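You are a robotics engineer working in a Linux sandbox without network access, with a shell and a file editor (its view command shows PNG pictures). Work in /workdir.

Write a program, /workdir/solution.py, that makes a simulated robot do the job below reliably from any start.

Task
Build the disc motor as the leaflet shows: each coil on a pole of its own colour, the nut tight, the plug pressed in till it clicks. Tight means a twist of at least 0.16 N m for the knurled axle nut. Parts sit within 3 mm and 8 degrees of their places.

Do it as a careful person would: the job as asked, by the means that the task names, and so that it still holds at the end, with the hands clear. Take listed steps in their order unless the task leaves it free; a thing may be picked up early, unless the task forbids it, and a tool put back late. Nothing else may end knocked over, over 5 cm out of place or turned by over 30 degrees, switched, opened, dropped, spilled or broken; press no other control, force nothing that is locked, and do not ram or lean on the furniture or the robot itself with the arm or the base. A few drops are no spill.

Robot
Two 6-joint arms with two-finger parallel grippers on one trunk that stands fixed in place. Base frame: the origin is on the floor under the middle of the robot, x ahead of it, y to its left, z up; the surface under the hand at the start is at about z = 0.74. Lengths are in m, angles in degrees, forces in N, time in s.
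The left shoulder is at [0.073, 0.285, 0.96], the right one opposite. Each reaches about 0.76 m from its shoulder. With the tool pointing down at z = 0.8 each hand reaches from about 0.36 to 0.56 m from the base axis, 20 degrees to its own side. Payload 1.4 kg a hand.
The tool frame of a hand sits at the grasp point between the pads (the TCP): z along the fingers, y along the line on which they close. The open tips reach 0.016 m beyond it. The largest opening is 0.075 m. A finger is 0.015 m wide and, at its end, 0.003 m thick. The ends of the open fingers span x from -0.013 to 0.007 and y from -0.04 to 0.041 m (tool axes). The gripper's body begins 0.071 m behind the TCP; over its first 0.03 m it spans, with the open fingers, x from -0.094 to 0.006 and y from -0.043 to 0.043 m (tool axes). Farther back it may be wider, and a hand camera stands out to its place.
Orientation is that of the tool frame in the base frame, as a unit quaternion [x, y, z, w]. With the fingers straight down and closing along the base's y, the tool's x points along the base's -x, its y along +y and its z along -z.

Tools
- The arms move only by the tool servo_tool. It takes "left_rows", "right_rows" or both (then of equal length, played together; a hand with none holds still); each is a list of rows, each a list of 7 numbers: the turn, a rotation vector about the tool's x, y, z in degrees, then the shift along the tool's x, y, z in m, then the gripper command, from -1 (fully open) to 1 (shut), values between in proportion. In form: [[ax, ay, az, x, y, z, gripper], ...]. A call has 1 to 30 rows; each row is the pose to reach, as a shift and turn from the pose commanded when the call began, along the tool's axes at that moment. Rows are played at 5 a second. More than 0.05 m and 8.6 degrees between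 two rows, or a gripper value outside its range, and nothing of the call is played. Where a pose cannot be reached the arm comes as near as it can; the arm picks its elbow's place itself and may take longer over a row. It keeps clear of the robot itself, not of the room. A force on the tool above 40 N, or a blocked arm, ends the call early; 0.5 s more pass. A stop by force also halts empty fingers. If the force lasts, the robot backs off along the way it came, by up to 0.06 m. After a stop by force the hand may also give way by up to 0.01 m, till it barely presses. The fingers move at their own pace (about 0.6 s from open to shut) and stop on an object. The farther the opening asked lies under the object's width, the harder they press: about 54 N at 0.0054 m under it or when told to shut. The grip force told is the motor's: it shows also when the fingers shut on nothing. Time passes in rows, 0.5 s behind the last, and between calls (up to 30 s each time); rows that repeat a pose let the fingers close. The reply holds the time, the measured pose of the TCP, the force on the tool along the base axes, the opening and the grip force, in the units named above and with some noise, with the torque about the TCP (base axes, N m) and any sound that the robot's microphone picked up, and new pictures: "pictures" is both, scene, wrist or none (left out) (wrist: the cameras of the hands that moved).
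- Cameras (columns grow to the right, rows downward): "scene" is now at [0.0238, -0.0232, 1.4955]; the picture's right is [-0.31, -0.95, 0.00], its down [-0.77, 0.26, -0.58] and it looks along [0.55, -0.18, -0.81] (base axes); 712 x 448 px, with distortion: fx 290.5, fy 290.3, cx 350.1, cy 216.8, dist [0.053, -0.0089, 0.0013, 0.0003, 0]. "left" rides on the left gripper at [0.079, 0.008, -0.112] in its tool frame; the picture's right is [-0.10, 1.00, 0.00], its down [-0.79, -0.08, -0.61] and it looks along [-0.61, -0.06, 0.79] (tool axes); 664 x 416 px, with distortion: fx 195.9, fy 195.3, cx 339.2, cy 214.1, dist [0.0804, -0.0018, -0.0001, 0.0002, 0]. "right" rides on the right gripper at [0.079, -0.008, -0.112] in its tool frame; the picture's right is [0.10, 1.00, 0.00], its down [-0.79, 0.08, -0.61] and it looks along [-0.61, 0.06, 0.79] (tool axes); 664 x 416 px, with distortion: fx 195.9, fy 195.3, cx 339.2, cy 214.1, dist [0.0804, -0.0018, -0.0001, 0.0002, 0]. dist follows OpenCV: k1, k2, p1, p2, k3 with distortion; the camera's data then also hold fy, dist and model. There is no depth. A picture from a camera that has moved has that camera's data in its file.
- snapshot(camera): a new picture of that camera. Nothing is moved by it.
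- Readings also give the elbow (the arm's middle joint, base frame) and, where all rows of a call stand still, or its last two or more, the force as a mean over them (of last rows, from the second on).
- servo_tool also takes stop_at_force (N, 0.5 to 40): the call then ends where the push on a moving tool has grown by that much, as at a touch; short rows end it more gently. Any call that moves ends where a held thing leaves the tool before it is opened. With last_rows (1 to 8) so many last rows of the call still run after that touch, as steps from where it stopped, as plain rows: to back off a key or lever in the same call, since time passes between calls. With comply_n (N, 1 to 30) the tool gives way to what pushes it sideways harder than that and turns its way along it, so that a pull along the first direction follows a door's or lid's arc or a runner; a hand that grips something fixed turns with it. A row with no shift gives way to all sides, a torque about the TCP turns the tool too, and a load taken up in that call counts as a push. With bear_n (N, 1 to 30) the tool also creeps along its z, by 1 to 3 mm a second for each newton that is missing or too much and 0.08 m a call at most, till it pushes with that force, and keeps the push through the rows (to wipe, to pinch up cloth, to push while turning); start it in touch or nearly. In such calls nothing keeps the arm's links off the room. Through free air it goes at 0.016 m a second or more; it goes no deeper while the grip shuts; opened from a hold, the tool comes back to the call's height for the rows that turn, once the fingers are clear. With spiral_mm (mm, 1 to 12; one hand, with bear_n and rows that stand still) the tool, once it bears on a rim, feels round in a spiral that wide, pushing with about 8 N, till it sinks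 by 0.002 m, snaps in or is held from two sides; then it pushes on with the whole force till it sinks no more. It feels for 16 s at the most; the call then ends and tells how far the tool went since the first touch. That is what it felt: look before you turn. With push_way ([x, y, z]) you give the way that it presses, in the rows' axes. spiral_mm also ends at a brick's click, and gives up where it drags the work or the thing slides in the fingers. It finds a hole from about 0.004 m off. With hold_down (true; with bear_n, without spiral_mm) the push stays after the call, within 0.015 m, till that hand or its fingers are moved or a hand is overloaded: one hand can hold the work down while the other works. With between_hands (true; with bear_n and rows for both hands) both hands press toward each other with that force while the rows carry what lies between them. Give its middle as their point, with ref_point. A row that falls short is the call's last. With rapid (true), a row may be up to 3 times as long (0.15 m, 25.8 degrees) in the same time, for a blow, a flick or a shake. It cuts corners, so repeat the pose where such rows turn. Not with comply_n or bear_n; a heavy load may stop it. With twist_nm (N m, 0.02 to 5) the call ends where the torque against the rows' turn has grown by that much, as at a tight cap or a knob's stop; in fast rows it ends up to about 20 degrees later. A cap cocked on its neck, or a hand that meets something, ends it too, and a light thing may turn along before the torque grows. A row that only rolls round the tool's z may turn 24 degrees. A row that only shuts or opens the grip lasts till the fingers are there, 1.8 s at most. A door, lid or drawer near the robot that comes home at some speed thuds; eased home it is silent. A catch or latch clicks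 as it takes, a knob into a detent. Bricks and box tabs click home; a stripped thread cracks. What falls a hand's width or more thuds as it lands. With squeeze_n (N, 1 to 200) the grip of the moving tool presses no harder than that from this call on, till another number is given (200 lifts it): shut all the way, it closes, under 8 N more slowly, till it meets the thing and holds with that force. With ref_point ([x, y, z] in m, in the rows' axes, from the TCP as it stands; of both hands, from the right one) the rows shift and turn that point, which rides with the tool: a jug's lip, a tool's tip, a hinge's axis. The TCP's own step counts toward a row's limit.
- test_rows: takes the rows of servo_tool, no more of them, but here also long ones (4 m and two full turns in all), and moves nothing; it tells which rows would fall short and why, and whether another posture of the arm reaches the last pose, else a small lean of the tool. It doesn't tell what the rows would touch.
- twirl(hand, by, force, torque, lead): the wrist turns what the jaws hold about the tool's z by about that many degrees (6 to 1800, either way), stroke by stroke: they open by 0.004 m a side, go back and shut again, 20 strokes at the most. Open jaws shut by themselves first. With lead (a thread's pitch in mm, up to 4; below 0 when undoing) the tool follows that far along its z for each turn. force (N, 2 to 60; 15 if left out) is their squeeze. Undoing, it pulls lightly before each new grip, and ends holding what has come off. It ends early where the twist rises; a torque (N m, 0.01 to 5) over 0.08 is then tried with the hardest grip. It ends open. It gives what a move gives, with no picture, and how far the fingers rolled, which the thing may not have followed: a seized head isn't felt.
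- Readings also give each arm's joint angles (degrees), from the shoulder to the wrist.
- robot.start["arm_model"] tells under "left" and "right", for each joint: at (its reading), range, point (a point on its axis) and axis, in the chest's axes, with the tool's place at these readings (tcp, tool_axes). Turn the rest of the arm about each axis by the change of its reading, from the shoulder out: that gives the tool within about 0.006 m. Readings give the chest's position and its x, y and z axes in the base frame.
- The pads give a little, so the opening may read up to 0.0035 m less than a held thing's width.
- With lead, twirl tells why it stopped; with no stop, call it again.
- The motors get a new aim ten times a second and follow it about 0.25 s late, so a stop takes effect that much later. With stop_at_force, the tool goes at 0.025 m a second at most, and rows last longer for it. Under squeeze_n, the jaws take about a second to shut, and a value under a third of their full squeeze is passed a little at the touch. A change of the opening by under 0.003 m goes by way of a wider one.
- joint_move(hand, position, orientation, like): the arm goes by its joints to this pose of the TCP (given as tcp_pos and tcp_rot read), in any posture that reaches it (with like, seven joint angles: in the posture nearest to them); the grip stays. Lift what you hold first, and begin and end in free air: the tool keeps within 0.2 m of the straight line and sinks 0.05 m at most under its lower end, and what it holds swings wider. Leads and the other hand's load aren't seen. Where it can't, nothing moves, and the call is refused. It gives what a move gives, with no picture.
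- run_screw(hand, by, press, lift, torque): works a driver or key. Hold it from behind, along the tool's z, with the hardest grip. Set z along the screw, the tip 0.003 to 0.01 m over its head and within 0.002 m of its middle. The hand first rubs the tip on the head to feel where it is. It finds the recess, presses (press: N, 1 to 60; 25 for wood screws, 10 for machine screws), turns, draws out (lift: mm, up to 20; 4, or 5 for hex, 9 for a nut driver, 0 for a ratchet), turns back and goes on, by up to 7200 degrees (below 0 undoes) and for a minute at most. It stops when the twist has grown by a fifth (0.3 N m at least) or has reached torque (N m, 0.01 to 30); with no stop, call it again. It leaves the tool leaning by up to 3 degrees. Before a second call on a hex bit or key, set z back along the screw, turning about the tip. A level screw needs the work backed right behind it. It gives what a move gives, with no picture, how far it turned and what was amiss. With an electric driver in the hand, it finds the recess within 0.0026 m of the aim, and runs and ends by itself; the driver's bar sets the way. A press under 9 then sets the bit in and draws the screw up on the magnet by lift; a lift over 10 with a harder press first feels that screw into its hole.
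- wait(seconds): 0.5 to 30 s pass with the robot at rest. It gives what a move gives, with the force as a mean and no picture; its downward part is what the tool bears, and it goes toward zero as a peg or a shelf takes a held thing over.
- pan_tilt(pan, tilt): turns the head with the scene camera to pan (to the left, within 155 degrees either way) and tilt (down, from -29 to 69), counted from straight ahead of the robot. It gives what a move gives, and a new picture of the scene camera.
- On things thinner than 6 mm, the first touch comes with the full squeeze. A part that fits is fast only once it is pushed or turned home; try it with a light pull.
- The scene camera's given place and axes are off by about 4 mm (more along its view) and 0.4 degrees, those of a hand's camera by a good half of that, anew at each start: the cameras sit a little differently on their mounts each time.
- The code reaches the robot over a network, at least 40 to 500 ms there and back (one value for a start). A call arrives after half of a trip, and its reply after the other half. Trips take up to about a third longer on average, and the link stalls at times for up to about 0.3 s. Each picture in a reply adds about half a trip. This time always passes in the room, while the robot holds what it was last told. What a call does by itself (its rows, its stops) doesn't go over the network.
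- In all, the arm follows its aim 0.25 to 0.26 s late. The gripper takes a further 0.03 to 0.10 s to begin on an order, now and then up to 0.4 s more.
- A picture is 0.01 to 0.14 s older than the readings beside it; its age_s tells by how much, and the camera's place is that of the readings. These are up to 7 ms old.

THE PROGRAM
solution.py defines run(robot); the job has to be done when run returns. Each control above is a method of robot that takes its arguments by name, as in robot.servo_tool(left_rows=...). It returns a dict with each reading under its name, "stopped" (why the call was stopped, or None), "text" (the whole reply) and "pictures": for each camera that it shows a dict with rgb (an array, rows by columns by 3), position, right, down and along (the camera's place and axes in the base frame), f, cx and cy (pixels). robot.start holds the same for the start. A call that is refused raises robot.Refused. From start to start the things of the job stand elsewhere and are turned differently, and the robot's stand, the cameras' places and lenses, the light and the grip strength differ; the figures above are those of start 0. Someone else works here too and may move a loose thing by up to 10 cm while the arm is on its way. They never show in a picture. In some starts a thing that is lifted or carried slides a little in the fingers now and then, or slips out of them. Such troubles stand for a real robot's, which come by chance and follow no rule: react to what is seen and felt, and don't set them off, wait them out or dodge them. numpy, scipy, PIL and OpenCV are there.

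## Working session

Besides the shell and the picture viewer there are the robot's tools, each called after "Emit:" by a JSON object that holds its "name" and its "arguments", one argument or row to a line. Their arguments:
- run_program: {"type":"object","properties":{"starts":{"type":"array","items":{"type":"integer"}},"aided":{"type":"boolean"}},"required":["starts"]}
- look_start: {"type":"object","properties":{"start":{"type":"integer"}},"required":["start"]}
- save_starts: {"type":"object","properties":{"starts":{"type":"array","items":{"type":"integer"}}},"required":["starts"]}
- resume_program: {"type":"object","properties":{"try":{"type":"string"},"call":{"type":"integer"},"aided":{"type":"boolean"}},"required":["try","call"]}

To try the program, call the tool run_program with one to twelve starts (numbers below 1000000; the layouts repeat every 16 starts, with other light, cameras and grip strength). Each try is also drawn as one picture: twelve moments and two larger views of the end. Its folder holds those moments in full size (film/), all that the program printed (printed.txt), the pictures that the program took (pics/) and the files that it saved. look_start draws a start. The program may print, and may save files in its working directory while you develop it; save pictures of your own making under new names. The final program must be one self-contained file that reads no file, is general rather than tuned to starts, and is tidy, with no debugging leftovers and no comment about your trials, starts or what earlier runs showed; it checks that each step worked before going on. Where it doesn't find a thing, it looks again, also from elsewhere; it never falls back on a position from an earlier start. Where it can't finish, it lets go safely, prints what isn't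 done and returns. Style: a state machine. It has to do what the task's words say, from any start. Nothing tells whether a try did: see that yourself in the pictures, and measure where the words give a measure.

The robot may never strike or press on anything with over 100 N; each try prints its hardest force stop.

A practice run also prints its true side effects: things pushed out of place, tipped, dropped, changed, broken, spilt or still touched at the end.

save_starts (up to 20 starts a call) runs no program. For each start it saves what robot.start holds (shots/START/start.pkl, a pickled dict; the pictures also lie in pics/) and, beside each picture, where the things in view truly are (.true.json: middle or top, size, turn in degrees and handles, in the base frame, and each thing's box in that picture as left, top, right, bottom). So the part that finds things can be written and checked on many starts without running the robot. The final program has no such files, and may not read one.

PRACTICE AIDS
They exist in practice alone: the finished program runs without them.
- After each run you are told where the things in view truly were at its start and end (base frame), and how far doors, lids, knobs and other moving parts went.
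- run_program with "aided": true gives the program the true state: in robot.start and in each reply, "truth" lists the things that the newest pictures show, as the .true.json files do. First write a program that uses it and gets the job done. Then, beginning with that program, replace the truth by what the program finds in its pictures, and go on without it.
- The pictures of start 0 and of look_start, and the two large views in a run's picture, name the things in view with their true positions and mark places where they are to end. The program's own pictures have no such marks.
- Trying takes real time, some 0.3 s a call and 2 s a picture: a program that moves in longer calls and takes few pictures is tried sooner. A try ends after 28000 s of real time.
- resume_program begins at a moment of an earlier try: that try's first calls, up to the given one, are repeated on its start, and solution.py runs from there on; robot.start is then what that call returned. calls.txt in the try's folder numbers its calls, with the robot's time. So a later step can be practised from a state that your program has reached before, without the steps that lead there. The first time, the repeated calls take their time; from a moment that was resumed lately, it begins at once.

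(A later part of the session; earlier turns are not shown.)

```bash
cd /workdir && cat src/e_survey.py
```

```text
# ---------------------------------------------------------------- finding things

MINT = np.array([0.82, 1.0, 0.91], np.float32)
FLAT = np.array([10 * MM, 10 * MM, 0.01 * MM, 1e-4, 1e-4, 10 * DEG])
USUAL_AREA = {"coil": 1100, "nut": 1150, "bearing": 900, "plug": 750, "collar": 400, "spacer": 190}  # square mm


def disc(radius):
    return cv2.getStructuringElement(cv2.MORPH_ELLIPSE, (2 * radius + 1, 2 * radius + 1))


def morph(mask, operation, radius):
    return cv2.morphologyEx(mask.astype(np.uint8), operation, disc(radius)) > 0


def largest_patch(mask):
    count, labels, stats, _ = cv2.connectedComponentsWithStats(mask.astype(np.uint8), connectivity=4)
    return labels == 1 + stats[1:, cv2.CC_STAT_AREA].argmax() if count > 1 else mask


def filled_hull(size, pixels):
    mask = np.zeros(size, np.uint8)
    if len(pixels):
        cv2.fillConvexPoly(mask, cv2.convexHull(np.rint(np.clip(pixels, -4000, 4000)).astype(np.int32)), 1)
    return mask > 0


def silhouette(view, shape, pose, grow=0.0):
    """The pixels that a shape's solids cover."""
    solids = [np.vstack([circle_points(20) * (radius + grow) + [x, y, z] for z in (low, high + grow)])
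              for x, y, radius, low, high in shape.cylinders]
    solids += [np.array(list(product(*zip(box[:3] - grow, box[3:] + grow)))) for box in shape.boxes]
    mask = np.zeros(view.blocked.shape, bool)
    for corners in solids:
        mask |= filled_hull(mask.shape, view.project(apply(pose, corners)))
    return mask


def tints(view):
    """Masks of the colours in a picture, judged against the bench's green."""
    def mat_like(colours):
        red, green, blue = np.moveaxis(colours, -1, 0)
        light = colours.mean(-1) + 1e-3
        return ((np.abs((green - red) / light - 0.21) < 0.085) & (np.abs((green - blue) / light - 0.11) < 0.07)
                & (light > 0.4) & ~view.blocked)

    sample = view.smooth[::3, ::3][~view.blocked[::3, ::3]]
    sample = sample[sample[:, 1] > 0.8 * np.percentile(sample[:, 1], 70)]
    greenness = (2 * sample[:, 1] - sample[:, 0] - sample[:, 2]) / (sample.sum(1) + 1)
    reference = np.median(sample[greenness >= np.percentile(greenness, 75)], 0)
    for _ in range(2):
        colours = view.smooth * (MINT / np.maximum(reference, 1))
        mat = mat_like(colours)
        reference = np.median(view.smooth[mat], 0) if mat.any() else reference
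    small = cv2.resize(np.dstack([colours[..., 1] * mat, mat]).astype(np.float32), None, fx=0.125, fy=0.125,
                       interpolation=cv2.INTER_AREA)
    small = cv2.GaussianBlur(small, (0, 0), 3)
    colours = colours / cv2.resize((small[..., 0] + 0.02) / (small[..., 1] + 0.02), tuple(view.size))[..., None]
    red, green, blue = np.moveaxis(colours, -1, 0)
    light = colours.mean(-1) + 1e-3
    plain = (np.abs(green - red) < 0.115 * light) & (green - blue < 0.05 * light) & (blue - green < 0.14 * light)
    masks = {"mat": mat,
             "red": (red > 1.45 * green) & (red > 1.3 * blue) & (red > 0.18),
             "yellow": (green > 1.35 * blue) & (red > 0.9 * green) & (red < 1.4 * green) & (red > 0.18),
             "blue": (blue > 1.25 * green) & (blue > 1.3 * red) & (blue > 0.2),
             "black": colours.max(-1) < 0.42,
             "white": (light > 0.85) & (red > 0.95 * green) & (red > 1.02 * blue) & (green < 1.3 * blue),
             "grey": plain & (light > 0.55)}
    return {name: mask & ~view.blocked for name, mask in masks.items()}


class Sighting:
    """A patch that may be a part: its tint, its place, the height it rests at, and the area it shows in square metres.

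    It is fresh if it has turned up there since the last part was mounted.
    """

    def __init__(self, tint, position, floor, area):
        self.tint, self.position, self.floor, self.area, self.fresh = tint, position, floor, area, False
        self.radius = ROTOR.radius if tint == "disc" else float(np.sqrt(area / np.pi))


def tint_of(masks, rows, columns):
    """The first tint that has its share of these pixels."""
    needs = {"blue": 0.025, "yellow": 0.1, "red": 0.14, "black": 0.3, "white": 0.2}
    return next((tint for tint, need in needs.items() if masks[tint][rows, columns].mean() > need), "steel")


def patches(view, masks, mask, floor):
    """The patches of a mask as sightings; floor(places) gives the heights of what a part would rest on."""
    def sighting(pixels):
        outline = cv2.convexHull(pixels.astype(np.float32))[:, 0]
        rays = view.rays(pixels.mean(0) + np.array([[0, 0], [1, 0], [0, 1]]))
        heights = TABLE + np.arange(110, -1, -1) * MM
        places = view.eye + np.outer((heights + 11 * MM - view.eye[2]) / rays[0, 2], rays[0])
        position = places[np.argmax(floor(places) > heights - 0.5 * MM)]
        pixel = norm(np.cross(rays[1] - rays[0], rays[2] - rays[0])) * norm(position - view.eye) ** 2
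        return Sighting(tint_of(masks, pixels[:, 1], pixels[:, 0]), position, floor(position), cv2.contourArea(outline) * pixel)

    count, labels = cv2.connectedComponents(mask.astype(np.uint8), connectivity=4)
    found = []
    for label in range(1, count):
        pixels = np.argwhere(labels == label)[:, ::-1]
        whole = sighting(pixels)
        if 1800 * MM ** 2 < whole.area < 3200 * MM ** 2 and whole.tint in CUES:
            along = (pixels - pixels.mean(0)) @ np.linalg.eigh(np.cov(pixels.T))[1][:, 1]
            found += [sighting(pixels[along < 0]), sighting(pixels[along >= 0])]
        else:
            found.append(whole)
    return found


def changes(view, before):
    """The pixels that differ between two pictures from the same place by more than a pixel's shift accounts for."""
    old = before.smooth * np.median(view.smooth / (before.smooth + 1), (0, 1))
    beyond = np.maximum(view.smooth - cv2.dilate(old, disc(1)), cv2.erode(old, disc(1)) - view.smooth)
    return morph(beyond.max(-1) > 14, cv2.MORPH_CLOSE, 2)


class Wall:
    """An upright or leaning board: the middle of its foot, the level way into it, its half width and its lean."""

    def __init__(self, foot, inward, half_width, lean=0.0):
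        self.foot, self.inward, self.half_width = foot, inward, half_width
        self.normal = UP * np.sin(lean) - inward * np.cos(lean)

    def distance(self, points):
        ahead = (points - self.foot) @ self.normal
        beside = np.abs((points - self.foot) @ np.cross(UP, self.inward)) - self.half_width
        return np.where(beside > 0, np.hypot(beside, np.maximum(ahead, 0)), np.maximum(ahead, beside))


class Chart:
    """The bench as one picture shows it from above."""

    CELL = 4 * MM
    CORNER = np.array([0.06, -1.0])
    SIZE = (270, 500)

    def __init__(self, view):
        self.view, self.masks = view, tints(view)
        self.points = self.place(np.moveaxis(np.indices(self.SIZE), 0, -1), TABLE + TRAY_TOP * MM)
        self.pixels = view.project(self.points)
        self.seen = view.shows(self.pixels) & ((self.points - view.eye) @ view.pose[:3, 2] > 0.02)
        mat = morph(self.layer(self.masks["mat"]) > 0.5, cv2.MORPH_OPEN, 1)
        self.mat = largest_patch(morph(mat, cv2.MORPH_CLOSE, 1))
        self.bench = filled_hull(self.SIZE, np.argwhere(self.mat)[:, ::-1])

    def place(self, cells, height=TABLE):
        level_part = self.CORNER + np.asarray(cells) * self.CELL
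        return np.concatenate([level_part, np.full(level_part.shape[:-1] + (1,), height)], -1)

    def cell(self, points):
        cells = np.rint((np.asarray(points)[..., :2] - self.CORNER) / self.CELL).astype(int)
        return tuple(np.moveaxis(np.clip(cells, 0, np.subtract(self.SIZE, 1)), -1, 0))

    def layer(self, mask):
        return self.view.sample(self.pixels, mask.astype(np.float32)) * self.seen

    def within(self, margin):
        """The pixels of the bench top, less a margin in cells."""
        bench = morph(self.bench, cv2.MORPH_ERODE if margin > 0 else cv2.MORPH_DILATE, abs(margin))
        return filled_hull(self.view.blocked.shape, self.pixels[bench & self.seen])

    def match(self, evidence, inside, reach, yaws):
        """The pose at which an outline holds the most evidence and has the least around it, and its score."""
        line = np.arange(-round(reach / self.CELL) - 4, round(reach / self.CELL) + 5) * self.CELL
        offsets = np.stack([*np.meshgrid(line, line, indexing="ij"), np.zeros((len(line),) * 2)], -1)
        best = (-np.inf, None)
        for yaw in yaws:
            body = inside(offsets @ turn(UP * yaw))
            rim = morph(body, cv2.MORPH_DILATE, 3) & ~body
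            score = cv2.filter2D(evidence.astype(np.float32), -1, (body / body.sum() - rim / rim.sum()).astype(np.float32))
            score[~self.bench] = -1
            if score.max() > best[0]:
                best = (float(score.max()), standing(self.place(np.unravel_index(score.argmax(), self.SIZE)), yaw))
        return best

    def find_plate(self, evidence, shape, period):
        """The best pose for the lowest box of a shape."""
        box = shape.boxes[0]
        half = (box[3:5] - box[:2]) / 2
        return self.match(evidence, lambda p: (np.abs(p[..., :2]) <= half).all(-1), norm(half),
                          np.arange(0, period, 5 * DEG))

    def find_stator(self, riders, before=None):
        """The stator's fit, where it was before or else anywhere; riders(pose) gives the parts that it carries."""
        for clutter in ([], [(CLUTTER, before)]) if before is not None else ():
            fit = fit_shape(self.view, STATOR, before, FLAT, riders(before) + clutter, (2, 1.5, 1.5))
            if fit.support > 0.62:
                return fit
        evidence = self.layer(~(self.masks["mat"] | self.masks["grey"] | self.masks["white"]))
        evidence = morph(evidence > 0.5, cv2.MORPH_CLOSE, 3) & self.bench
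        _, middle = self.find_plate(evidence, STATOR, np.pi)
        fits = []
        for yaw in np.arange(4) * np.pi / 2:
            pose = middle @ standing((0, 0, 0), yaw) @ frame(-(STATOR.boxes[0, :3] + STATOR.boxes[0, 3:]) / 2 * [1, 1, 0])
            pose, _ = seek(self.view, STATOR, pose, 6, riders(pose))
            fits.append(fit_shape(self.view, STATOR, pose, FLAT, riders(pose), (4, 3, 2, 2, 1.5, 1.5)))
        return max(fits, key=lambda fit: fit.support)

    def find_trays(self, covered):
        """The trays as pairs of shape and pose."""
        grey, trays = self.layer(self.masks["grey"] & ~covered) * self.bench, []
        for shape, period in ((COIL_TRAY, np.pi / 2), (PARTS_TRAY, np.pi)):
            score, pose = self.find_plate(grey, shape, period)
            if score > 0.5:
                pose = fit_shape(self.view, shape, pose, FLAT, reaches=(2.5, 2, 1.5)).pose
                grey *= 1 - self.layer(silhouette(self.view, shape, pose, 4 * MM))
                trays.append((shape, pose))
        return trays

    def find_disc(self, covered):
        evidence = self.layer((self.masks["grey"] | self.masks["white"]) & ~covered) * self.bench
        score, pose = self.match(evidence, lambda p: np.hypot(p[..., 0], p[..., 1]) <= ROTOR.radius, ROTOR.radius, [0])
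        return [Sighting("disc", pose[:3, 3] + UP * ROTOR.height / 2, TABLE, np.pi * ROTOR.radius ** 2)] * (score > 0.5)

    def find_walls(self):
        """The leaflet, by the foot of its white sheet, and the board behind the bench."""
        sheet = largest_patch(morph(self.masks["white"] & self.within(5), cv2.MORPH_CLOSE, 1))
        if sheet.sum() < 1000:
            return []
        outline = cv2.approxPolyDP(cv2.convexHull(np.argwhere(sheet)[:, ::-1].astype(np.float32)), 3, True)[:, 0]
        corners = self.view.on_level(outline, TABLE)
        edges = list(zip(corners, np.roll(corners, -1, 0)))
        a, b = min((edge for edge in edges if norm(edge[1] - edge[0]) > 0.25), default=edges[0],
                   key=lambda edge: norm((edge[0] + edge[1]) / 2 - self.view.eye))
        inward = unit(np.cross(UP, b - a))
        inward *= np.sign(inward @ (a - self.view.eye))
        box = self.place(cv2.boxPoints(cv2.minAreaRect(np.argwhere(self.mat).astype(np.float32))))
        middles = (box + np.roll(box, -1, 0)) / 2
        ways = unit(middles - box.mean(0))
        back = (ways @ inward).argmax()
        return [Wall((a + b) / 2, inward, norm(b - a) / 2 + 0.005, 22 * DEG), Wall(middles[back], ways[back], 0.8)]


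def likeness(view, kind, position, reach=3.0):
    """How well an upright part near this place answers the picture, from 0 to 1."""
    trace = Trace(view, kind.shape, frame(position))
    return trace.best_shift(view, reach, 0.75)[1] if len(trace) > 8 else 0.0


class Bench:
    """What is known of the bench: the motor and what it carries, the trays, the walls and the loose things."""

    def __init__(self):
        self.stator = self.surveyed = None
        self.moved = False
        self.mounted = []
        self.trays, self.walls, self.sightings = [], [], []
        self.misses, self.strays = [], []
        self.chart = self.reference = None

    def riders(self, stator):
        """The mounted parts as pairs of shape and pose, with the stator in this pose."""
        return [(kind.shape, stator @ seat) for kind, seat in self.mounted]

    def motor(self):
        return [(STATOR, self.stator)] + self.riders(self.stator)

    def mount(self, seat):
        self.mounted.append((seat.kind, seat.pose))
        self.misses, self.strays, self.reference = [], [], None

    def note_stray(self, kind, pose):
        """Remember a part that a hand's camera has seen where it does not belong."""
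        self.strays.append(Sighting(kind.tint, pose[:3, 3], pose[2, 3] - kind.depth(pose[:3, :3]), np.pi * kind.radius ** 2))

    def floor(self, places):
        """The height of the broad top that lies under each place: the bench, a tray or the motor."""
        heights = np.full(np.shape(places)[:-1], TABLE)
        for shape, pose in self.trays + self.motor():
            local = apply(inverse(pose), places)[..., :2]
            tops = [((np.abs(local - (box[:2] + box[3:5]) / 2) < (box[3:5] - box[:2]) / 2 + 4 * MM).all(-1), box[5])
                    for box in shape.boxes[:None if shape is STATOR else 1]]
            tops += [(np.linalg.norm(local - (x, y), axis=-1) < radius, top) for x, y, radius, _, top in shape.cylinders if radius > 0.012]
            for inside, top in tops:
                heights = np.maximum(heights, np.where(inside, pose[2, 3] + top, TABLE))
        return heights

    def floors(self, sighting):
        """The heights that a sighted part may rest at, the likeliest first."""
        around = self.floor(sighting.position + circle_points(8) * 0.014)
        return [sighting.floor, *(height for height in np.unique(around) if abs(height - sighting.floor) > 4 * MM)]

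    def carries(self, position):
        """Whether this place lies over the motor."""
        local = apply(inverse(self.stator), position)[:2]
        return bool(np.all((STATOR.boxes[0, :2] < local) & (local < STATOR.boxes[0, 3:5])))

    def survey(self, view):
        """Bring everything up to date from a view of the whole bench; False if it shows no motor."""
        chart = Chart(view)
        fit = chart.find_stator(self.riders, self.surveyed)
        if fit.support < 0.5:
            return False
        change = np.inf if self.surveyed is None else displacement(self.surveyed, fit.pose)
        if change > 1.5 * MM:
            self.surveyed = fit.pose
        if change > 4 * MM or self.reference is None or displacement(self.reference.pose, view.pose, 1) > 2 * MM:
            self.reference, self.strays = view, [] if change > 4 * MM else self.strays
        self.stator, self.moved = self.surveyed, change > 5 * MM
        self.chart, self.walls = chart, self.walls or chart.find_walls()
        covered = self.cover(view, chart.find_disc(self.cover(view)))
        self.trays = [(shape, self.facing(view, shape, pose)) for shape, pose in chart.find_trays(covered)]
        self.sightings = self.scan(chart)
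        for new in self.strays + self.arrivals(chart):
            known = [old for old in self.sightings if norm((new.position - old.position)[:2]) < old.radius + 3 * MM]
            self.sightings += [new] * (not known)
            for each in known or [new]:
                each.fresh = True
        return True

    def arrivals(self, chart):
        """The patches that have changed since the reference picture and are not bare mat."""
        view = chart.view
        changed = changes(view, self.reference) & ~chart.masks["mat"] & chart.within(0)
        return [each for each in patches(view, chart.masks, changed, self.floor) if each.area > 60 * MM ** 2]

    def glance(self, view):
        """Add the loose things that only this further view shows."""
        self.sightings += [new for new in self.scan(Chart(view))
                           if all(new.tint != old.tint or norm(new.position - old.position) > 0.02 for old in self.sightings)]

    def cover(self, view, discs=()):
        """The pixels of the motor and of these discs."""
        return np.any([silhouette(view, shape, pose, 3 * MM) for shape, pose in self.motor()]
                      + [silhouette(view, ROTOR.shape, frame(each.position), 8 * MM) for each in discs], 0)

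    def missed(self, sighting):
        """How often a close look at this place has come to nothing."""
        return sum(norm(sighting.position - place) < 0.015 for place in self.misses)

    def candidates(self, kind):
        """The sightings that may be a part of this kind, the likeliest first."""
        def doubt(sighting):
            usual = np.pi * kind.radius ** 2 if kind is ROTOR else USUAL_AREA[kind.name.split()[-1]] * MM ** 2
            tint = 0 if sighting.tint == kind.tint else 2 if {sighting.tint, kind.tint} & {"steel"} else 9
            if kind is COLLAR and sighting.tint in ("white", "black"):
                tint = 2
            if sighting.tint == "red" and kind.tint == "red":
                nut = likeness(self.chart.view, NUT, sighting.position - UP * 3 * MM)
                coil = likeness(self.chart.view, COILS["red"], sighting.position)
                tint = np.clip(12 * (nut - coil - 0.07) * (-1 if kind is NUT else 1), -0.5, 1.5) + 0.5
            looks = tint + 3 * max(abs(np.log(sighting.area / usual)) - 0.25, 0)
            if sighting.fresh:
                looks = -1.5 if self.carries(sighting.position) else min(looks, 3) - 1
            return looks + 0.9 * self.missed(sighting)

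        return [each for each in sorted(self.sightings, key=doubt) if doubt(each) < 4]

    def scan(self, chart):
        view = chart.view
        found = chart.find_disc(self.cover(view))
        covered = self.cover(view, found)
        masks, ground = chart.masks, chart.masks["mat"].copy()
        coloured = np.any([masks[tint] for tint in CUES], 0)
        marked = coloured | masks["black"] | masks["white"]
        for shape, pose in self.trays:
            tray = silhouette(view, shape, pose, 4 * MM)
            ground |= tray & (masks["grey"] | self.tray_lines(view, shape, pose) & ~marked)
            for at in BEARING_PEGS if shape is PARTS_TRAY else ():
                home = apply(pose, np.r_[at, PEG_TOP] * MM) + UP * BEARING.height / 2
                if likeness(view, BEARING, home) > 0.25:
                    found.append(Sighting("steel", home, TABLE + PEG_TOP * MM, 850 * MM ** 2))
                    covered |= silhouette(view, BEARING.shape, frame(home), 4 * MM)
        ground |= self.behind_walls(view, -0.012) & ~coloured
        loose = chart.within(1) & ~(ground | covered | self.behind_walls(view, 0.025) | view.blocked)
        near_colour = morph(coloured & loose, cv2.MORPH_DILATE, 3)
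        for mask in (loose & near_colour, loose & ~near_colour):
            found += [new for new in patches(view, masks, morph(morph(mask, cv2.MORPH_CLOSE, 1), cv2.MORPH_OPEN, 1), self.floor)
                      if new.area > (70 if new.tint == "black" else 150) * MM ** 2
                      and all(norm(new.position - old.position) > old.radius + 3 * MM for old in found)]
        return [each for each in found if each.tint == "disc" or each.tint == "blue" or each.area < 3000 * MM ** 2]

    def facing(self, view, shape, pose):
        """A tray's pose with its ends the right way round: as before, or else by where the bearings are."""
        ways = [pose, pose @ standing((0, 0, 0), np.pi)]
        before = [old for old_shape, old in self.trays if old_shape is shape]
        if before:
            return max(ways, key=lambda way: way[:3, 0] @ before[0][:3, 0])
        return max(ways, key=lambda way: sum(likeness(view, BEARING, apply(way, np.r_[at, PEG_TOP + 5] * MM))
                                             for at in BEARING_PEGS))

    def behind_walls(self, view, depth):
        mask = np.zeros(view.blocked.shape, bool)
        for wall in self.walls:
            along = np.cross(UP, wall.inward) * (wall.half_width + 0.01)
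            rise = unit(np.cross(wall.normal, along))
            foot = [wall.foot + wall.inward * depth + along * step for step in np.linspace(-1, 1, 9)]
            mask |= filled_hull(mask.shape, view.project(np.vstack([foot, foot + 0.3 * rise * np.sign(rise[2])])))
        return mask

    @staticmethod
    def tray_lines(view, shape, pose):
        """The pixels of a tray's rim and pegs."""
        pegs = Shape()
        pegs.cylinders, pegs.boxes = shape.cylinders, shape.boxes[1:]
        return silhouette(view, pegs, pose, 3 * MM) | ~morph(silhouette(view, shape, pose), cv2.MORPH_ERODE, 4)


def seek(view, shape, pose, reach, others=(), masked=True, on_level=True):
    """The pose moved to where its edges lie best within reach pixels, and its score."""
    trace = Trace(view, shape, pose, others, False)
    if len(trace) < 8:
        return pose, 0.0
    shift, score = trace.best_shift(view, reach, max(1.0, reach / 14), masked)
    middle = trace.points.mean(0)
    pixel = view.project(middle)
    if on_level:
        return shifted(pose, view.on_level(pixel + shift, middle[2]) - middle), score
    about = frame(view.eye)
    return about @ frame(rotation=swing(view.rays(pixel), view.rays(pixel + shift))) @ inverse(about) @ pose, score


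def resting_ways(kind):
    """Rotations in which a part may rest, each with how far its tilt is in doubt; first those in which it stands."""
    def ways(rotation, count, doubt, period=2 * np.pi):
        return [(turn(UP * period * index / count) @ rotation, doubt * DEG) for index in range(count)]

    over, lying = turn(X_AXIS * np.pi), turn(Y_AXIS * np.pi / 2)
    if kind is ROTOR:
        return ways(np.eye(3), 1, 1.5) + ways(turn(X_AXIS * 16 * DEG), 8, 8)
    if kind is PLUG:
        return (ways(np.eye(3), 15, 1.5, np.pi) + ways(over, 12, 6, np.pi) + ways(lying, 24, 10)
                + ways(turn(X_AXIS * np.pi / 2), 24, 10))
    found = ways(np.eye(3), 1, 1.5) + ways(turn(X_AXIS * 27 * DEG), 8, 12)
    return found + (ways(lying, 10, 12, np.pi) if kind.reversible else ways(lying, 20, 12) + ways(over, 1, 10))


def agreement(view, masks, kind, fit, known):
    """A fit's support, less what the colours inside and around its outline say against it; known masks the motor."""
    body = silhouette(view, kind.shape, fit.pose)
    inside = morph(body, cv2.MORPH_ERODE, 1) & ~view.blocked
    if inside.sum() < 30:
        return 0.0
    band = morph(body, cv2.MORPH_DILATE, 5) & ~morph(body, cv2.MORPH_DILATE, 1)
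    score = fit.support * min(fit.count / 45, 1) - masks["mat"][inside].mean()
    tint = tint_of(masks, *np.nonzero(inside))
    if kind.tint in masks:
        score -= (masks[kind.tint] & ~known)[band].mean() + (masks[kind.tint][inside].mean() < 0.12)
    if tint in CUES and tint != kind.tint and masks[tint][inside].mean() > 0.3:
        score -= 1
    return float(score)


def locate(view, bench, kind, place, floors, known=None):
    """The pose of a part that rests near this place, perhaps as known, with how well it agrees with the picture."""
    masks, motor, tries = tints(view), bench.motor(), [] if known is None else [(np.inf, 5 * DEG, known)]
    pixels = float(np.clip(0.024 * view.focal[0] / norm(place - view.eye), 8, 42))
    for floor, (rotation, doubt) in product(floors, resting_ways(kind)):
        pose, score = seek(view, kind.shape, frame([*place[:2], floor + kind.depth(rotation)], rotation), pixels, motor)
        if all(shape is not kind.shape or norm((pose - own)[:3, 3]) > 8 * MM for shape, own in motor):
            tries.append((score + 0.1 * (doubt < 5 * DEG), doubt, pose))
    best, cover = (-np.inf, None), bench.cover(view)
    for _, doubt, pose in sorted(tries, key=lambda each: -each[0])[:10]:
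        pose, _ = seek(view, kind.shape, pose, 8, motor)
        fit = fit_shape(view, kind.shape, pose, [0.012, 0.012, 0.006, doubt, doubt, 15 * DEG], motor, (5, 4, 3, 2, 1.5, 1.5))
        score = agreement(view, masks, kind, fit, cover) + 0.06 * (doubt < 5 * DEG)
        best = max(best, (score, fit.pose), key=lambda each: each[0])
    return best[1], best[0]
```

```bash
cd /workdir && cat src/g_plan.py; cat lg
```

```text
# ---------------------------------------------------------------- planning

PLATFORM = np.array([-0.4, -0.42, 0.0, 0.17, 0.42, 0.895])
HOVER = 55 * MM  # from this far above a grasp the hand looks at the part
TIP_ROOM = 2.5 * MM
RELAY_COST = 2.5
PICK_PLAY, RELEASE_PLAY = 14 * MM, 7 * MM  # how much wider than a part the fingers stand


class Room:
    """What a hand must keep clear of. Heights over the bench and the trays count threefold: they are well known."""

    def __init__(self, bench, without=None):
        columns = [[*apply(pose, [x, y, top]), radius] for shape, pose in bench.motor() + bench.trays
                   for x, y, radius, _, top in shape.cylinders]
        for each in bench.sightings:
            if each is not without:
                height = 0.04 if each.radius > 0.03 else min(1.7 * each.radius, 0.032)
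                columns.append([*each.position[:2], each.floor + height, each.radius + 2 * MM])
        self.columns = np.array(columns, np.float32)
        self.blocks = [(np.eye(4), PLATFORM, 1)]
        self.blocks += [(inverse(pose), box, 1) for shape, pose in bench.motor() for box in shape.boxes]
        self.blocks += [(inverse(pose), box, 3) for shape, pose in bench.trays for box in shape.boxes]
        self.walls = bench.walls

    def gaps(self, points, pads=0.0):
        """How far each point, grown by its pad, is from the nearest thing."""
        gaps = 3 * (points[..., 2] - TABLE - pads)
        for wall in self.walls:
            gaps = np.minimum(gaps, wall.distance(points) - pads - 4 * MM)
        for back, box, weight in self.blocks:
            x, y, z = np.moveaxis(apply(back, points), -1, 0)
            beside = np.maximum(np.maximum(box[0] - x, x - box[3]), np.maximum(box[1] - y, y - box[4]))
            gaps = np.minimum(gaps, np.maximum(beside - pads, weight * (z - box[5] - pads)))
        low = points[..., 2] - pads < self.columns[:, 2].max() + 0.04
        if low.any():
            near = points[low].astype(np.float32)[:, None]
            beside = np.hypot(near[..., 0] - self.columns[:, 0], near[..., 1] - self.columns[:, 1]) - self.columns[:, 3]
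            nearest = np.maximum(beside, near[..., 2] - self.columns[:, 2]).min(1)
            gaps[low] = np.minimum(gaps[low], nearest - np.broadcast_to(pads, low.shape)[low])
        return np.minimum(gaps, 0.04)

    def clearance(self, poses, body):
        """The least gap round a body of points and pads, at each of these poses."""
        points, pads = body
        chunks = [poses[first:first + 64] for first in range(0, len(poses), 64)]
        return np.concatenate([np.zeros(0)] + [
            self.gaps(points @ chunk[:, :3, :3].transpose(0, 2, 1) + chunk[:, None, :3, 3], pads).min(1)
            for chunk in chunks])


def laden(opening, kind, held):
    """The hand's points and pads together with those of the part in it."""
    around = circle_points(24)
    rings = [around * kind.radius * share + UP * kind.height * end for share in (0.5, 1) for end in (-0.5, 0.5)]
    points, pads = hand_points(opening)
    return np.vstack([points, apply(held, np.vstack(rings))]), np.r_[pads, np.zeros(4 * len(around))]


def raised(poses, shifts):
    poses = poses.copy()
    poses[..., :3, 3] += shifts
    return poses


def way_out(poses):
    """The way nearest to upward in which open fingers slide off a part."""
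    closing = poses[..., :3, 1]
    return unit(UP - closing * closing[..., 2:])


def strain(arm, poses):
    """How awkward these poses are for the arm; infinite where it cannot take them."""
    joints = arm.joints(poses)
    slack = arm.linkage.slack(joints)
    cost = (np.square(np.maximum(45 * DEG - joints[..., 2], 0) / (15 * DEG)) + np.maximum(15 * DEG - slack, 0) / (10 * DEG)
            + 0.4 * np.square(joints[..., 4:] / (60 * DEG)).sum(-1))
    return np.where((slack > 4 * DEG) & (joints[..., 2] > 10 * DEG), cost, np.inf)


def effort(arm, room, poses, opening, rise, extra=0.0):
    """The cost of working at these poses, coming from and leaving by rise; infinite where that cannot be done."""
    cost = np.maximum(strain(arm, poses), strain(arm, raised(poses, rise))) + extra
    able = np.isfinite(cost)
    clearance = room.clearance(poses[able], hand_points(opening))
    cost[able] += np.where(clearance > 0.5 * MM, 6 * MM / (np.abs(clearance) + 1 * MM), np.inf)
    return cost


def spins(kind):
    """The turns about its axis that leave a part as it was."""
    return np.array([standing((0, 0, 0), yaw) for yaw in np.arange(0, 360, 10 if kind.round else 180) * DEG])


class Grasp:
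    """A way to hold a part: the tool's pose in the part's frame, the width between the pads, and their opening before."""

    def __init__(self, rotation, height, span, cost, anchor=ANCHOR, play=PICK_PLAY):
        self.tool, self.cost = frame(UP * height - rotation @ anchor, rotation), cost
        self.span, self.opening = span, span + play


def side_grasps(kind, pitches=range(-60, 91, 5)):
    return [Grasp(attitude(quarter * np.pi / 2, pitch * DEG), kind.grip, span, abs(pitch - 10) / 40)
            for quarter, span in enumerate(kind.spans) for pitch in pitches]


def end_grasps(kind):
    return [Grasp(attitude(0, np.pi / 2) @ turn(UP * np.pi / 2), 0, kind.height, 1)]


def tight_grasps(kind):
    """Shallow grasps from any side with the fingers barely open, for a part that lies hemmed in or upside down."""
    return [Grasp(attitude(quarter * np.pi / 2, pitch * DEG), kind.grip * share, span, 3 + (tip - 9) / 2, UP * tip * MM, RELEASE_PLAY)
            for (quarter, span), pitch, share, tip in product(enumerate(kind.spans), range(-180, 180, 10), (0.3, 1), (9, 13))]


def rough_grasps(kind):
    """Grasps with the very tips or with the pads askew: good enough to bring a part to a better place."""
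    grasps = []
    for cant, skew, tip, pitch in product([0] if kind is ROTOR else (-24, -18, -10, 0, 10, 18, 24),
                                          (0, 5) if kind.round else range(0, 180, 15), (12, 15), range(36, 61, 3)):
        rotation = turn(UP * skew * DEG) @ turn(X_AXIS * cant * DEG) @ attitude(0, pitch * DEG)
        across = kind.spans[0] if kind.round else np.abs(rotation[:2, 1]) @ kind.spans[::-1]
        height = min(kind.grip, kind.height / 2 - 3 * MM - across / 2 * np.tan(abs(cant) * DEG))
        cost = 2 + abs(cant) / 6 + ((tip - 9) / 5) ** 2 + (0 if kind.round else abs(wrap(skew, 90)) / 15)
        grasps.append(Grasp(rotation, height, across + abs(rotation[2, 1]) * kind.height / 4, cost, UP * tip * MM))
    return grasps


class Pick:
    """How an arm takes a part: its grasp, the tool's pose, and the part's pose turned to suit the grasp.

    With a goal the part is put there and not on the motor; with a pull it is not taken but drawn along the bench.
    """

    def __init__(self, cost=np.inf, arm=None, grasp=None, tool=None, part=None, goal=None, pull=None):
        self.cost, self.arm, self.grasp, self.tool, self.part = cost, arm, grasp, tool, part
        self.goal, self.pull = goal, pull

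    @property
    def hover(self):
        return shifted(self.tool, (way_out(self.tool) if self.pull is None else UP) * HOVER)


def cheapest(*options):
    return min(options, key=lambda each: each.cost)


def picks(arms, room, kind, pose, grasps):
    """The best pick of a resting part for each arm and each of these grasps, as far as there is one."""
    floor = pose[2, 3] - kind.depth(pose[:3, :3])
    floor -= 4 * MM * (kind is BEARING and abs(floor - TABLE - PEG_TOP * MM) < 3 * MM)
    if kind.round:
        pose = pose @ standing((0, 0, 0), azimuth_of(-pose[2, :3]))
    ways = pose @ spins(kind)
    if kind.reversible:
        ways = np.concatenate([ways, ways @ frame(rotation=turn(X_AXIS * np.pi))])
    found = []
    for arm, grasp in product(arms, grasps):
        tools, opening = ways @ grasp.tool, grasp.opening
        tips = hand_points(opening)[0][:10]
        out = way_out(tools)
        lift = np.maximum(floor + TIP_ROOM - (tools[:, 2, :3] @ tips.T + tools[:, 2, 3:]).min(1), 0)
        tools = raised(tools, out * lift[:, None])
        usable = (lift < 4.5 * MM) & (out[:, 2] > 0.8)
        cost = effort(arm, room, tools, opening, out * HOVER, np.where(usable, lift / (3 * MM), np.inf))
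        best = cost.argmin()
        if np.isfinite(cost[best]):
            found.append(Pick(cost[best] + grasp.cost, arm, grasp, tools[best], ways[best]))
    return sorted(found, key=lambda each: each.cost)


class Goal:
    """The poses at which a part may be let go, what each costs, and from how far above it is brought there.

    seats names for each pose the seat on the motor that it serves; on the bench there is none.
    """

    def __init__(self, poses, costs, rises, seats=None):
        self.poses, self.costs, self.rises, self.seats = np.array(poses), np.array(costs), np.array(rises), seats

    def best(self, arm, room, tool, span):
        """The cost and the index of the best pose for a hand whose pose in the part's frame is tool."""
        cost = effort(arm, room, self.poses @ tool, span + RELEASE_PLAY, UP * self.rises[:, None], self.costs)
        return float(cost.min()), int(cost.argmin())


class Seat:
    """A place on the motor, in millimetres: where the part's foot ends, the top of what it fits over or into,
    and how far short of its end it may be let go to slide home. It is lined up at poise above that mouth."""

    def __init__(self, kind, at, foot, mouth, slides=0.0):
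        self.kind = kind
        self.pose = frame(np.r_[at, foot] * MM + UP * kind.height / 2)
        self.travel, self.slides = (mouth - foot) * MM, slides * MM
        self.headroom = (AXLE_TOP + 15 - foot) * MM
        self.poise = (9 + (0 if np.any(at) else AXLE_TOP - mouth)) * MM


def motor_goal(stator, seats):
    rows = [(stator @ shifted(seat.pose, UP * short) @ spin, short / (12 * MM), seat.headroom - short, seat)
            for seat in seats for short in np.unique([0, seat.slides / 2, seat.slides]) for spin in spins(seat.kind)]
    return Goal(*zip(*rows))


def upright_goal(kind, spot, yaw=0.0, anyhow=False):
    """Standing on the bench; a round part that is let go leaning a little rights itself."""
    leans = range(-90, 91, 10) if anyhow else range(-20, 21, 10) if kind.round and kind is not ROTOR else [0]
    rows = []
    for spin, lean in product(spins(kind), leans):
        rotation = turn(UP * yaw) @ spin[:3, :3] @ turn(Y_AXIS * lean * DEG)
        rows.append((frame(spot + UP * kind.depth(rotation), rotation), abs(lean) / 6, 0.04))
    return Goal(*zip(*rows))


def lying_goal(kind, spot, azimuth):
    """Lying on the bench with its axis along this azimuth."""
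    rotations = [turn(UP * azimuth) @ turn(Y_AXIS * np.pi / 2) @ turn(UP * roll * DEG) for roll in range(0, 360, 10 if kind.round else 90)]
    poses = [frame(spot + UP * kind.depth(rotation), rotation) for rotation in rotations]
    return Goal(poses, np.zeros(len(poses)), np.full(len(poses), 0.04))


def best_move(options, goal, room):
    """Of these picks, the one that brings the part to the goal most easily."""
    best = Pick()
    for pick in options:
        if pick.cost < best.cost:
            cost = pick.cost + goal.best(pick.arm, room, pick.grasp.tool, pick.grasp.span)[0]
            best = cheapest(best, Pick(cost, pick.arm, pick.grasp, pick.tool, pick.part, goal))
    return best


def free_spots(bench, room, kind, arms):
    """Free places on the bench, the handiest for all of these arms first."""
    chart = bench.chart
    mat = morph(chart.bench, cv2.MORPH_ERODE, int((kind.radius + 0.04) / Chart.CELL))
    spots = chart.place(np.argwhere(mat[::5, ::5]) * 5)
    around = np.vstack([circle_points(12) * share for share in (0.3, 0.65, 1)])
    gaps = room.gaps(spots[:, None] + around * (kind.radius + 5 * MM) + UP * 9 * MM).min(1)
    cost = sum(np.square((np.linalg.norm((spots - arm.linkage.base)[:, :2], axis=1) - 0.42) / 0.1) for arm in arms)
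    cost = cost + (0.027 - gaps) / 0.004
    chosen = []
    for spot in spots[gaps > 0.012][cost[gaps > 0.012].argsort()]:
        if len(chosen) < 10 and all(norm(spot - other) > 0.05 for other in chosen):
            chosen.append(spot)
    return chosen


def best_direct(bench, room, arms, seats, pose):
    """The picks of a part that rests in this pose, and the best of them for bringing it straight to the motor."""
    kind = seats[0].kind
    options = picks(arms, room, kind, pose, side_grasps(kind))
    best = best_move(options, motor_goal(bench.stator, seats), room)
    best.goal = None
    return options, best


def best_relay(bench, room, arms, seats, options):
    """The best of these picks for standing the part on the bench, at a place from which it can go on to the motor."""
    kind, best = seats[0].kind, Pick()
    serving = min(arms, key=lambda arm: norm(apply(bench.stator, seats[0].pose[:3, 3]) - arm.linkage.base))
    for carrier in arms:
        own, found = [pick for pick in options if pick.arm is carrier][:40], 0
        for spot in free_spots(bench, room, kind, {carrier, serving}) if own else ():
            for yaw in azimuth_of(spot - serving.linkage.base) + np.arange(1 if kind.round else 4) * np.pi / 4:
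                move = best_move(own, upright_goal(kind, spot, yaw), room)
                if move.cost + RELAY_COST < best.cost:
                    onward = best_direct(bench, room, arms, seats, standing(spot + UP * kind.height / 2, yaw))[1]
                    move.cost += RELAY_COST + onward.cost
                    best, found = cheapest(best, move), found + np.isfinite(move.cost)
            if found >= 3:
                break
    return best


def best_way(bench, room, arms, takers, seats, pose):
    """The picks of a resting part, and the best one for bringing it to the motor, straight or after standing it elsewhere."""
    kind = seats[0].kind
    options, best = best_direct(bench, room, takers, seats, pose)
    if best.cost > RELAY_COST + 4:
        best = cheapest(best, best_relay(bench, room, arms, seats, options))
    if best.cost > 12:
        options = sorted(options + picks(takers, room, kind, pose, tight_grasps(kind)), key=lambda each: each.cost)
        rough = picks(takers, room, kind, pose, rough_grasps(kind))
        best = cheapest(best, *[best_relay(bench, room, arms, seats, each) for each in (options, rough)])
    return options, best


def best_turn(bench, room, arms, takers, seats, pose, options):
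    """The best pick for laying a fallen part down anew, in line with an arm, so that it can then be set upright."""
    kind, best = seats[0].kind, Pick()
    for arm in takers:
        own = [pick for pick in options if pick.arm is arm][:60] + picks([arm], room, kind, pose, end_grasps(kind))
        for spot, flip in product(free_spots(bench, room, kind, [arm])[:4], (np.pi, 0)):
            goal = lying_goal(kind, spot, azimuth_of(spot - arm.linkage.base) + flip)
            move = best_move(own, goal, room)
            if move.cost + 12 < best.cost:
                lying = goal.poses[goal.best(arm, room, move.grasp.tool, move.grasp.span)[1]]
                move.cost += min(best_way(bench, room, arms, arms, seats, lying)[1].cost, 40 - flip)
                best = cheapest(best, move)
    return best


def best_pull(bench, room, arms, kind, pose):
    """The best way to hook a corner of the shut fingers into a standing part's bore and draw it nearer."""
    best, middle, lengths = Pick(), pose[:3, 3], np.arange(1, 19) * 5 * MM
    rim = middle + circle_points(36) * (kind.radius + 4 * MM)
    rim[:, 2] += 5 * MM - kind.height / 2
    for arm in arms:
        outward, pulls = azimuth_of(middle - arm.linkage.base), []
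        for aside in np.arange(-60, 61, 10) * DEG:
            rims = rim - level(outward + aside) * lengths[:, None, None]
            free = (room.gaps(rims).min(1) > min(room.gaps(rim).min(), 0)) & bench.chart.bench[bench.chart.cell(rims)].all(1)
            pulls.append(-level(outward + aside) * lengths[np.cumprod(free) > 0].max(initial=0))
        pull = min(pulls, key=lambda each: each @ level(outward))
        gain = -pull @ level(outward)
        if gain > 8 * MM:
            touch = middle + unit(pull) * (5 * MM if kind is ROTOR else -2 * MM) + UP * (kind.height / 2 - 3 * MM)
            rotations = np.array([turn(UP * (outward + heading * DEG)) @ turn(X_AXIS * cant * DEG) @ attitude(0, pitch * DEG)
                                  for heading, cant, pitch in product(range(-60, 61, 6), range(-60, 61, 15), range(10, 76, 3))])
            corners = np.outer(rotations[:, 2, 0] / np.hypot(*rotations[:, 2, :2].T), [-FRONT * MM, 0, 0]) + UP * 15 * MM
            tools = np.array([frame(touch - rotation @ corner, rotation) for rotation, corner in zip(rotations, corners)])
            cost = np.maximum(*[effort(arm, room, raised(tools, shift), 0, UP * HOVER) for shift in (0, pull)])
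            cost += np.arccos(-tools[:, 2, 2]) / (4 * DEG) + 0.3 / gain
            best = cheapest(best, Pick(cost.min(), arm, Grasp(np.eye(3), 0, 0, 0), tools[cost.argmin()], pose, pull=pull))
    return best


def plan(bench, room, arms, takers, seats, pose):
    """How one of the takers can take a part that rests in this pose."""
    kind = seats[0].kind
    options, best = best_way(bench, room, arms, takers, seats, pose)
    upright = abs(pose[2, 2]) if kind.reversible else pose[2, 2]
    if not best.arm and upright < 0.5:
        best = best_turn(bench, room, arms, takers, seats, pose, options)
    if best.cost > (20 if kind is ROTOR else 30) and kind.round and upright > 0.9 and not bench.carries(pose[:3, 3]):
        best = cheapest(best, best_pull(bench, room, takers, kind, pose))
    return best


def stroke(arm, room, nut, tools, longest):
    """The tool's poses along the best clockwise turn of a nut, with one of these poses of the tool in its frame."""
    best, offsets = (0.0, []), np.arange(longest / 2, -longest / 2 - 1, -8) * DEG
    for tool in tools:
        outward = azimuth_of(nut[:3, 3] - arm.linkage.base) - azimuth_of(tool[:3, 2] - tool[:3, 0])
        poses = np.array([standing(nut[:3, 3], outward + offset) @ tool for offset in offsets])
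        cost = effort(arm, room, poses, NUT.spans[0] + PICK_PLAY, UP * 0.03)
        easy = np.flatnonzero(cost < max(3.5, cost.min() + 1.5))
        for run in np.split(easy, np.flatnonzero(np.diff(easy) > 1) + 1) if len(easy) else ():
            best = max(best, (len(run) * np.sqrt(abs(tool[2, 2])), poses[run]), key=lambda each: each[0])
    return best[1]


def viewpoints(arm, room, target, distance, headings=(0, -30, 30)):
    """For each heading off the arm's own, the handiest pose from which its camera sees the target between open fingers."""
    found, outward = [], azimuth_of(target - arm.linkage.base)
    sightline = np.array([-np.sin(15 * DEG), 0, np.cos(15 * DEG)])
    for heading in headings:
        rows = [(attitude(outward + heading * DEG, pitch * DEG), far) for pitch in range(-20, 60, 5)
                for far in distance + np.arange(4) * 0.04]
        poses = np.array([frame(target - axes @ (arm.mount[:3, 3] + sightline * far), axes) for axes, far in rows])
        cost = strain(arm, poses) + [(far - distance) / 0.04 - axes[2, 0] * np.sign(-axes[2, 0]) for axes, far in rows]
        cost[room.clearance(poses, hand_points(WIDEST)) < 0.025] = np.inf
        if np.isfinite(cost.min()):
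            found.append(poses[cost.argmin()])
    return found


def tucked(yaw):
    return np.array([yaw, -15 * DEG, 95 * DEG, 60 * DEG, 0, 0])


def parking(arm):
    return np.array([120 * arm.side, 8, 82, 75, 0, 0]) * DEG


def route(arm, room, goal, body):
    """Joint stops that bring a body of points clear of everything to a goal pose, or None."""
    def climb(pose, height):
        steps = np.linspace(0, max(height - pose[2, 3], 0), 5)
        return list(arm.joints(np.array([shifted(pose, UP * step) for step in steps])))

    start, best = arm.pose, (-np.inf, None)
    for through_tuck, height in product((False, True), TABLE + np.array([0, 0.12, 0.16, 0.2, 0.26])):
        first, last = climb(start, height), climb(goal, height)[::-1]
        stops = first + [tucked(first[-1][0]), tucked(last[0][0])] * through_tuck + last
        joints = np.vstack([np.linspace(a, b, 2 + int(norm(b - a) / (1.5 * DEG))) for a, b in pairwise(stops)])
        if arm.linkage.slack(joints).min() > 0 and joints[:, 2].min() > min(*joints[[0, -1], 2], 20 * DEG) - 2 * DEG:
            poses = arm.poses(joints)
            gaps = room.clearance(poses, body)
            # Close to its two ends the way need not be much clearer than they are.
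            needed = np.min([gaps[end] - 2 * MM + 0.1 * np.linalg.norm(poses[:, :3, 3] - poses[end, :3, 3], axis=1)
                             for end in (0, -1)], 0)
            spare = (gaps - np.minimum(needed, 0.02)).min()
            if spare >= 0:
                return stops[1:]
            if (gaps > np.minimum(needed, 2 * MM)).all():
                best = max(best, (spare, stops[1:]), key=lambda each: each[0])
    return best[1]
#!/bin/bash
# lg run from to [exclude]
awk -v a=$2 -v b=$3 '{n=substr($1,2)+0} n>=a && n<=b' /workdir/runs/$1*/log.txt | grep -v "txt \[\"[a-z]* joints allow" | grep -v "${4:-XXXXX}" | cut -c1-${W:-190}
```

```bash
cd /workdir && ./mk '{"budget":1000}'
```

```text
2443 solution.py
```

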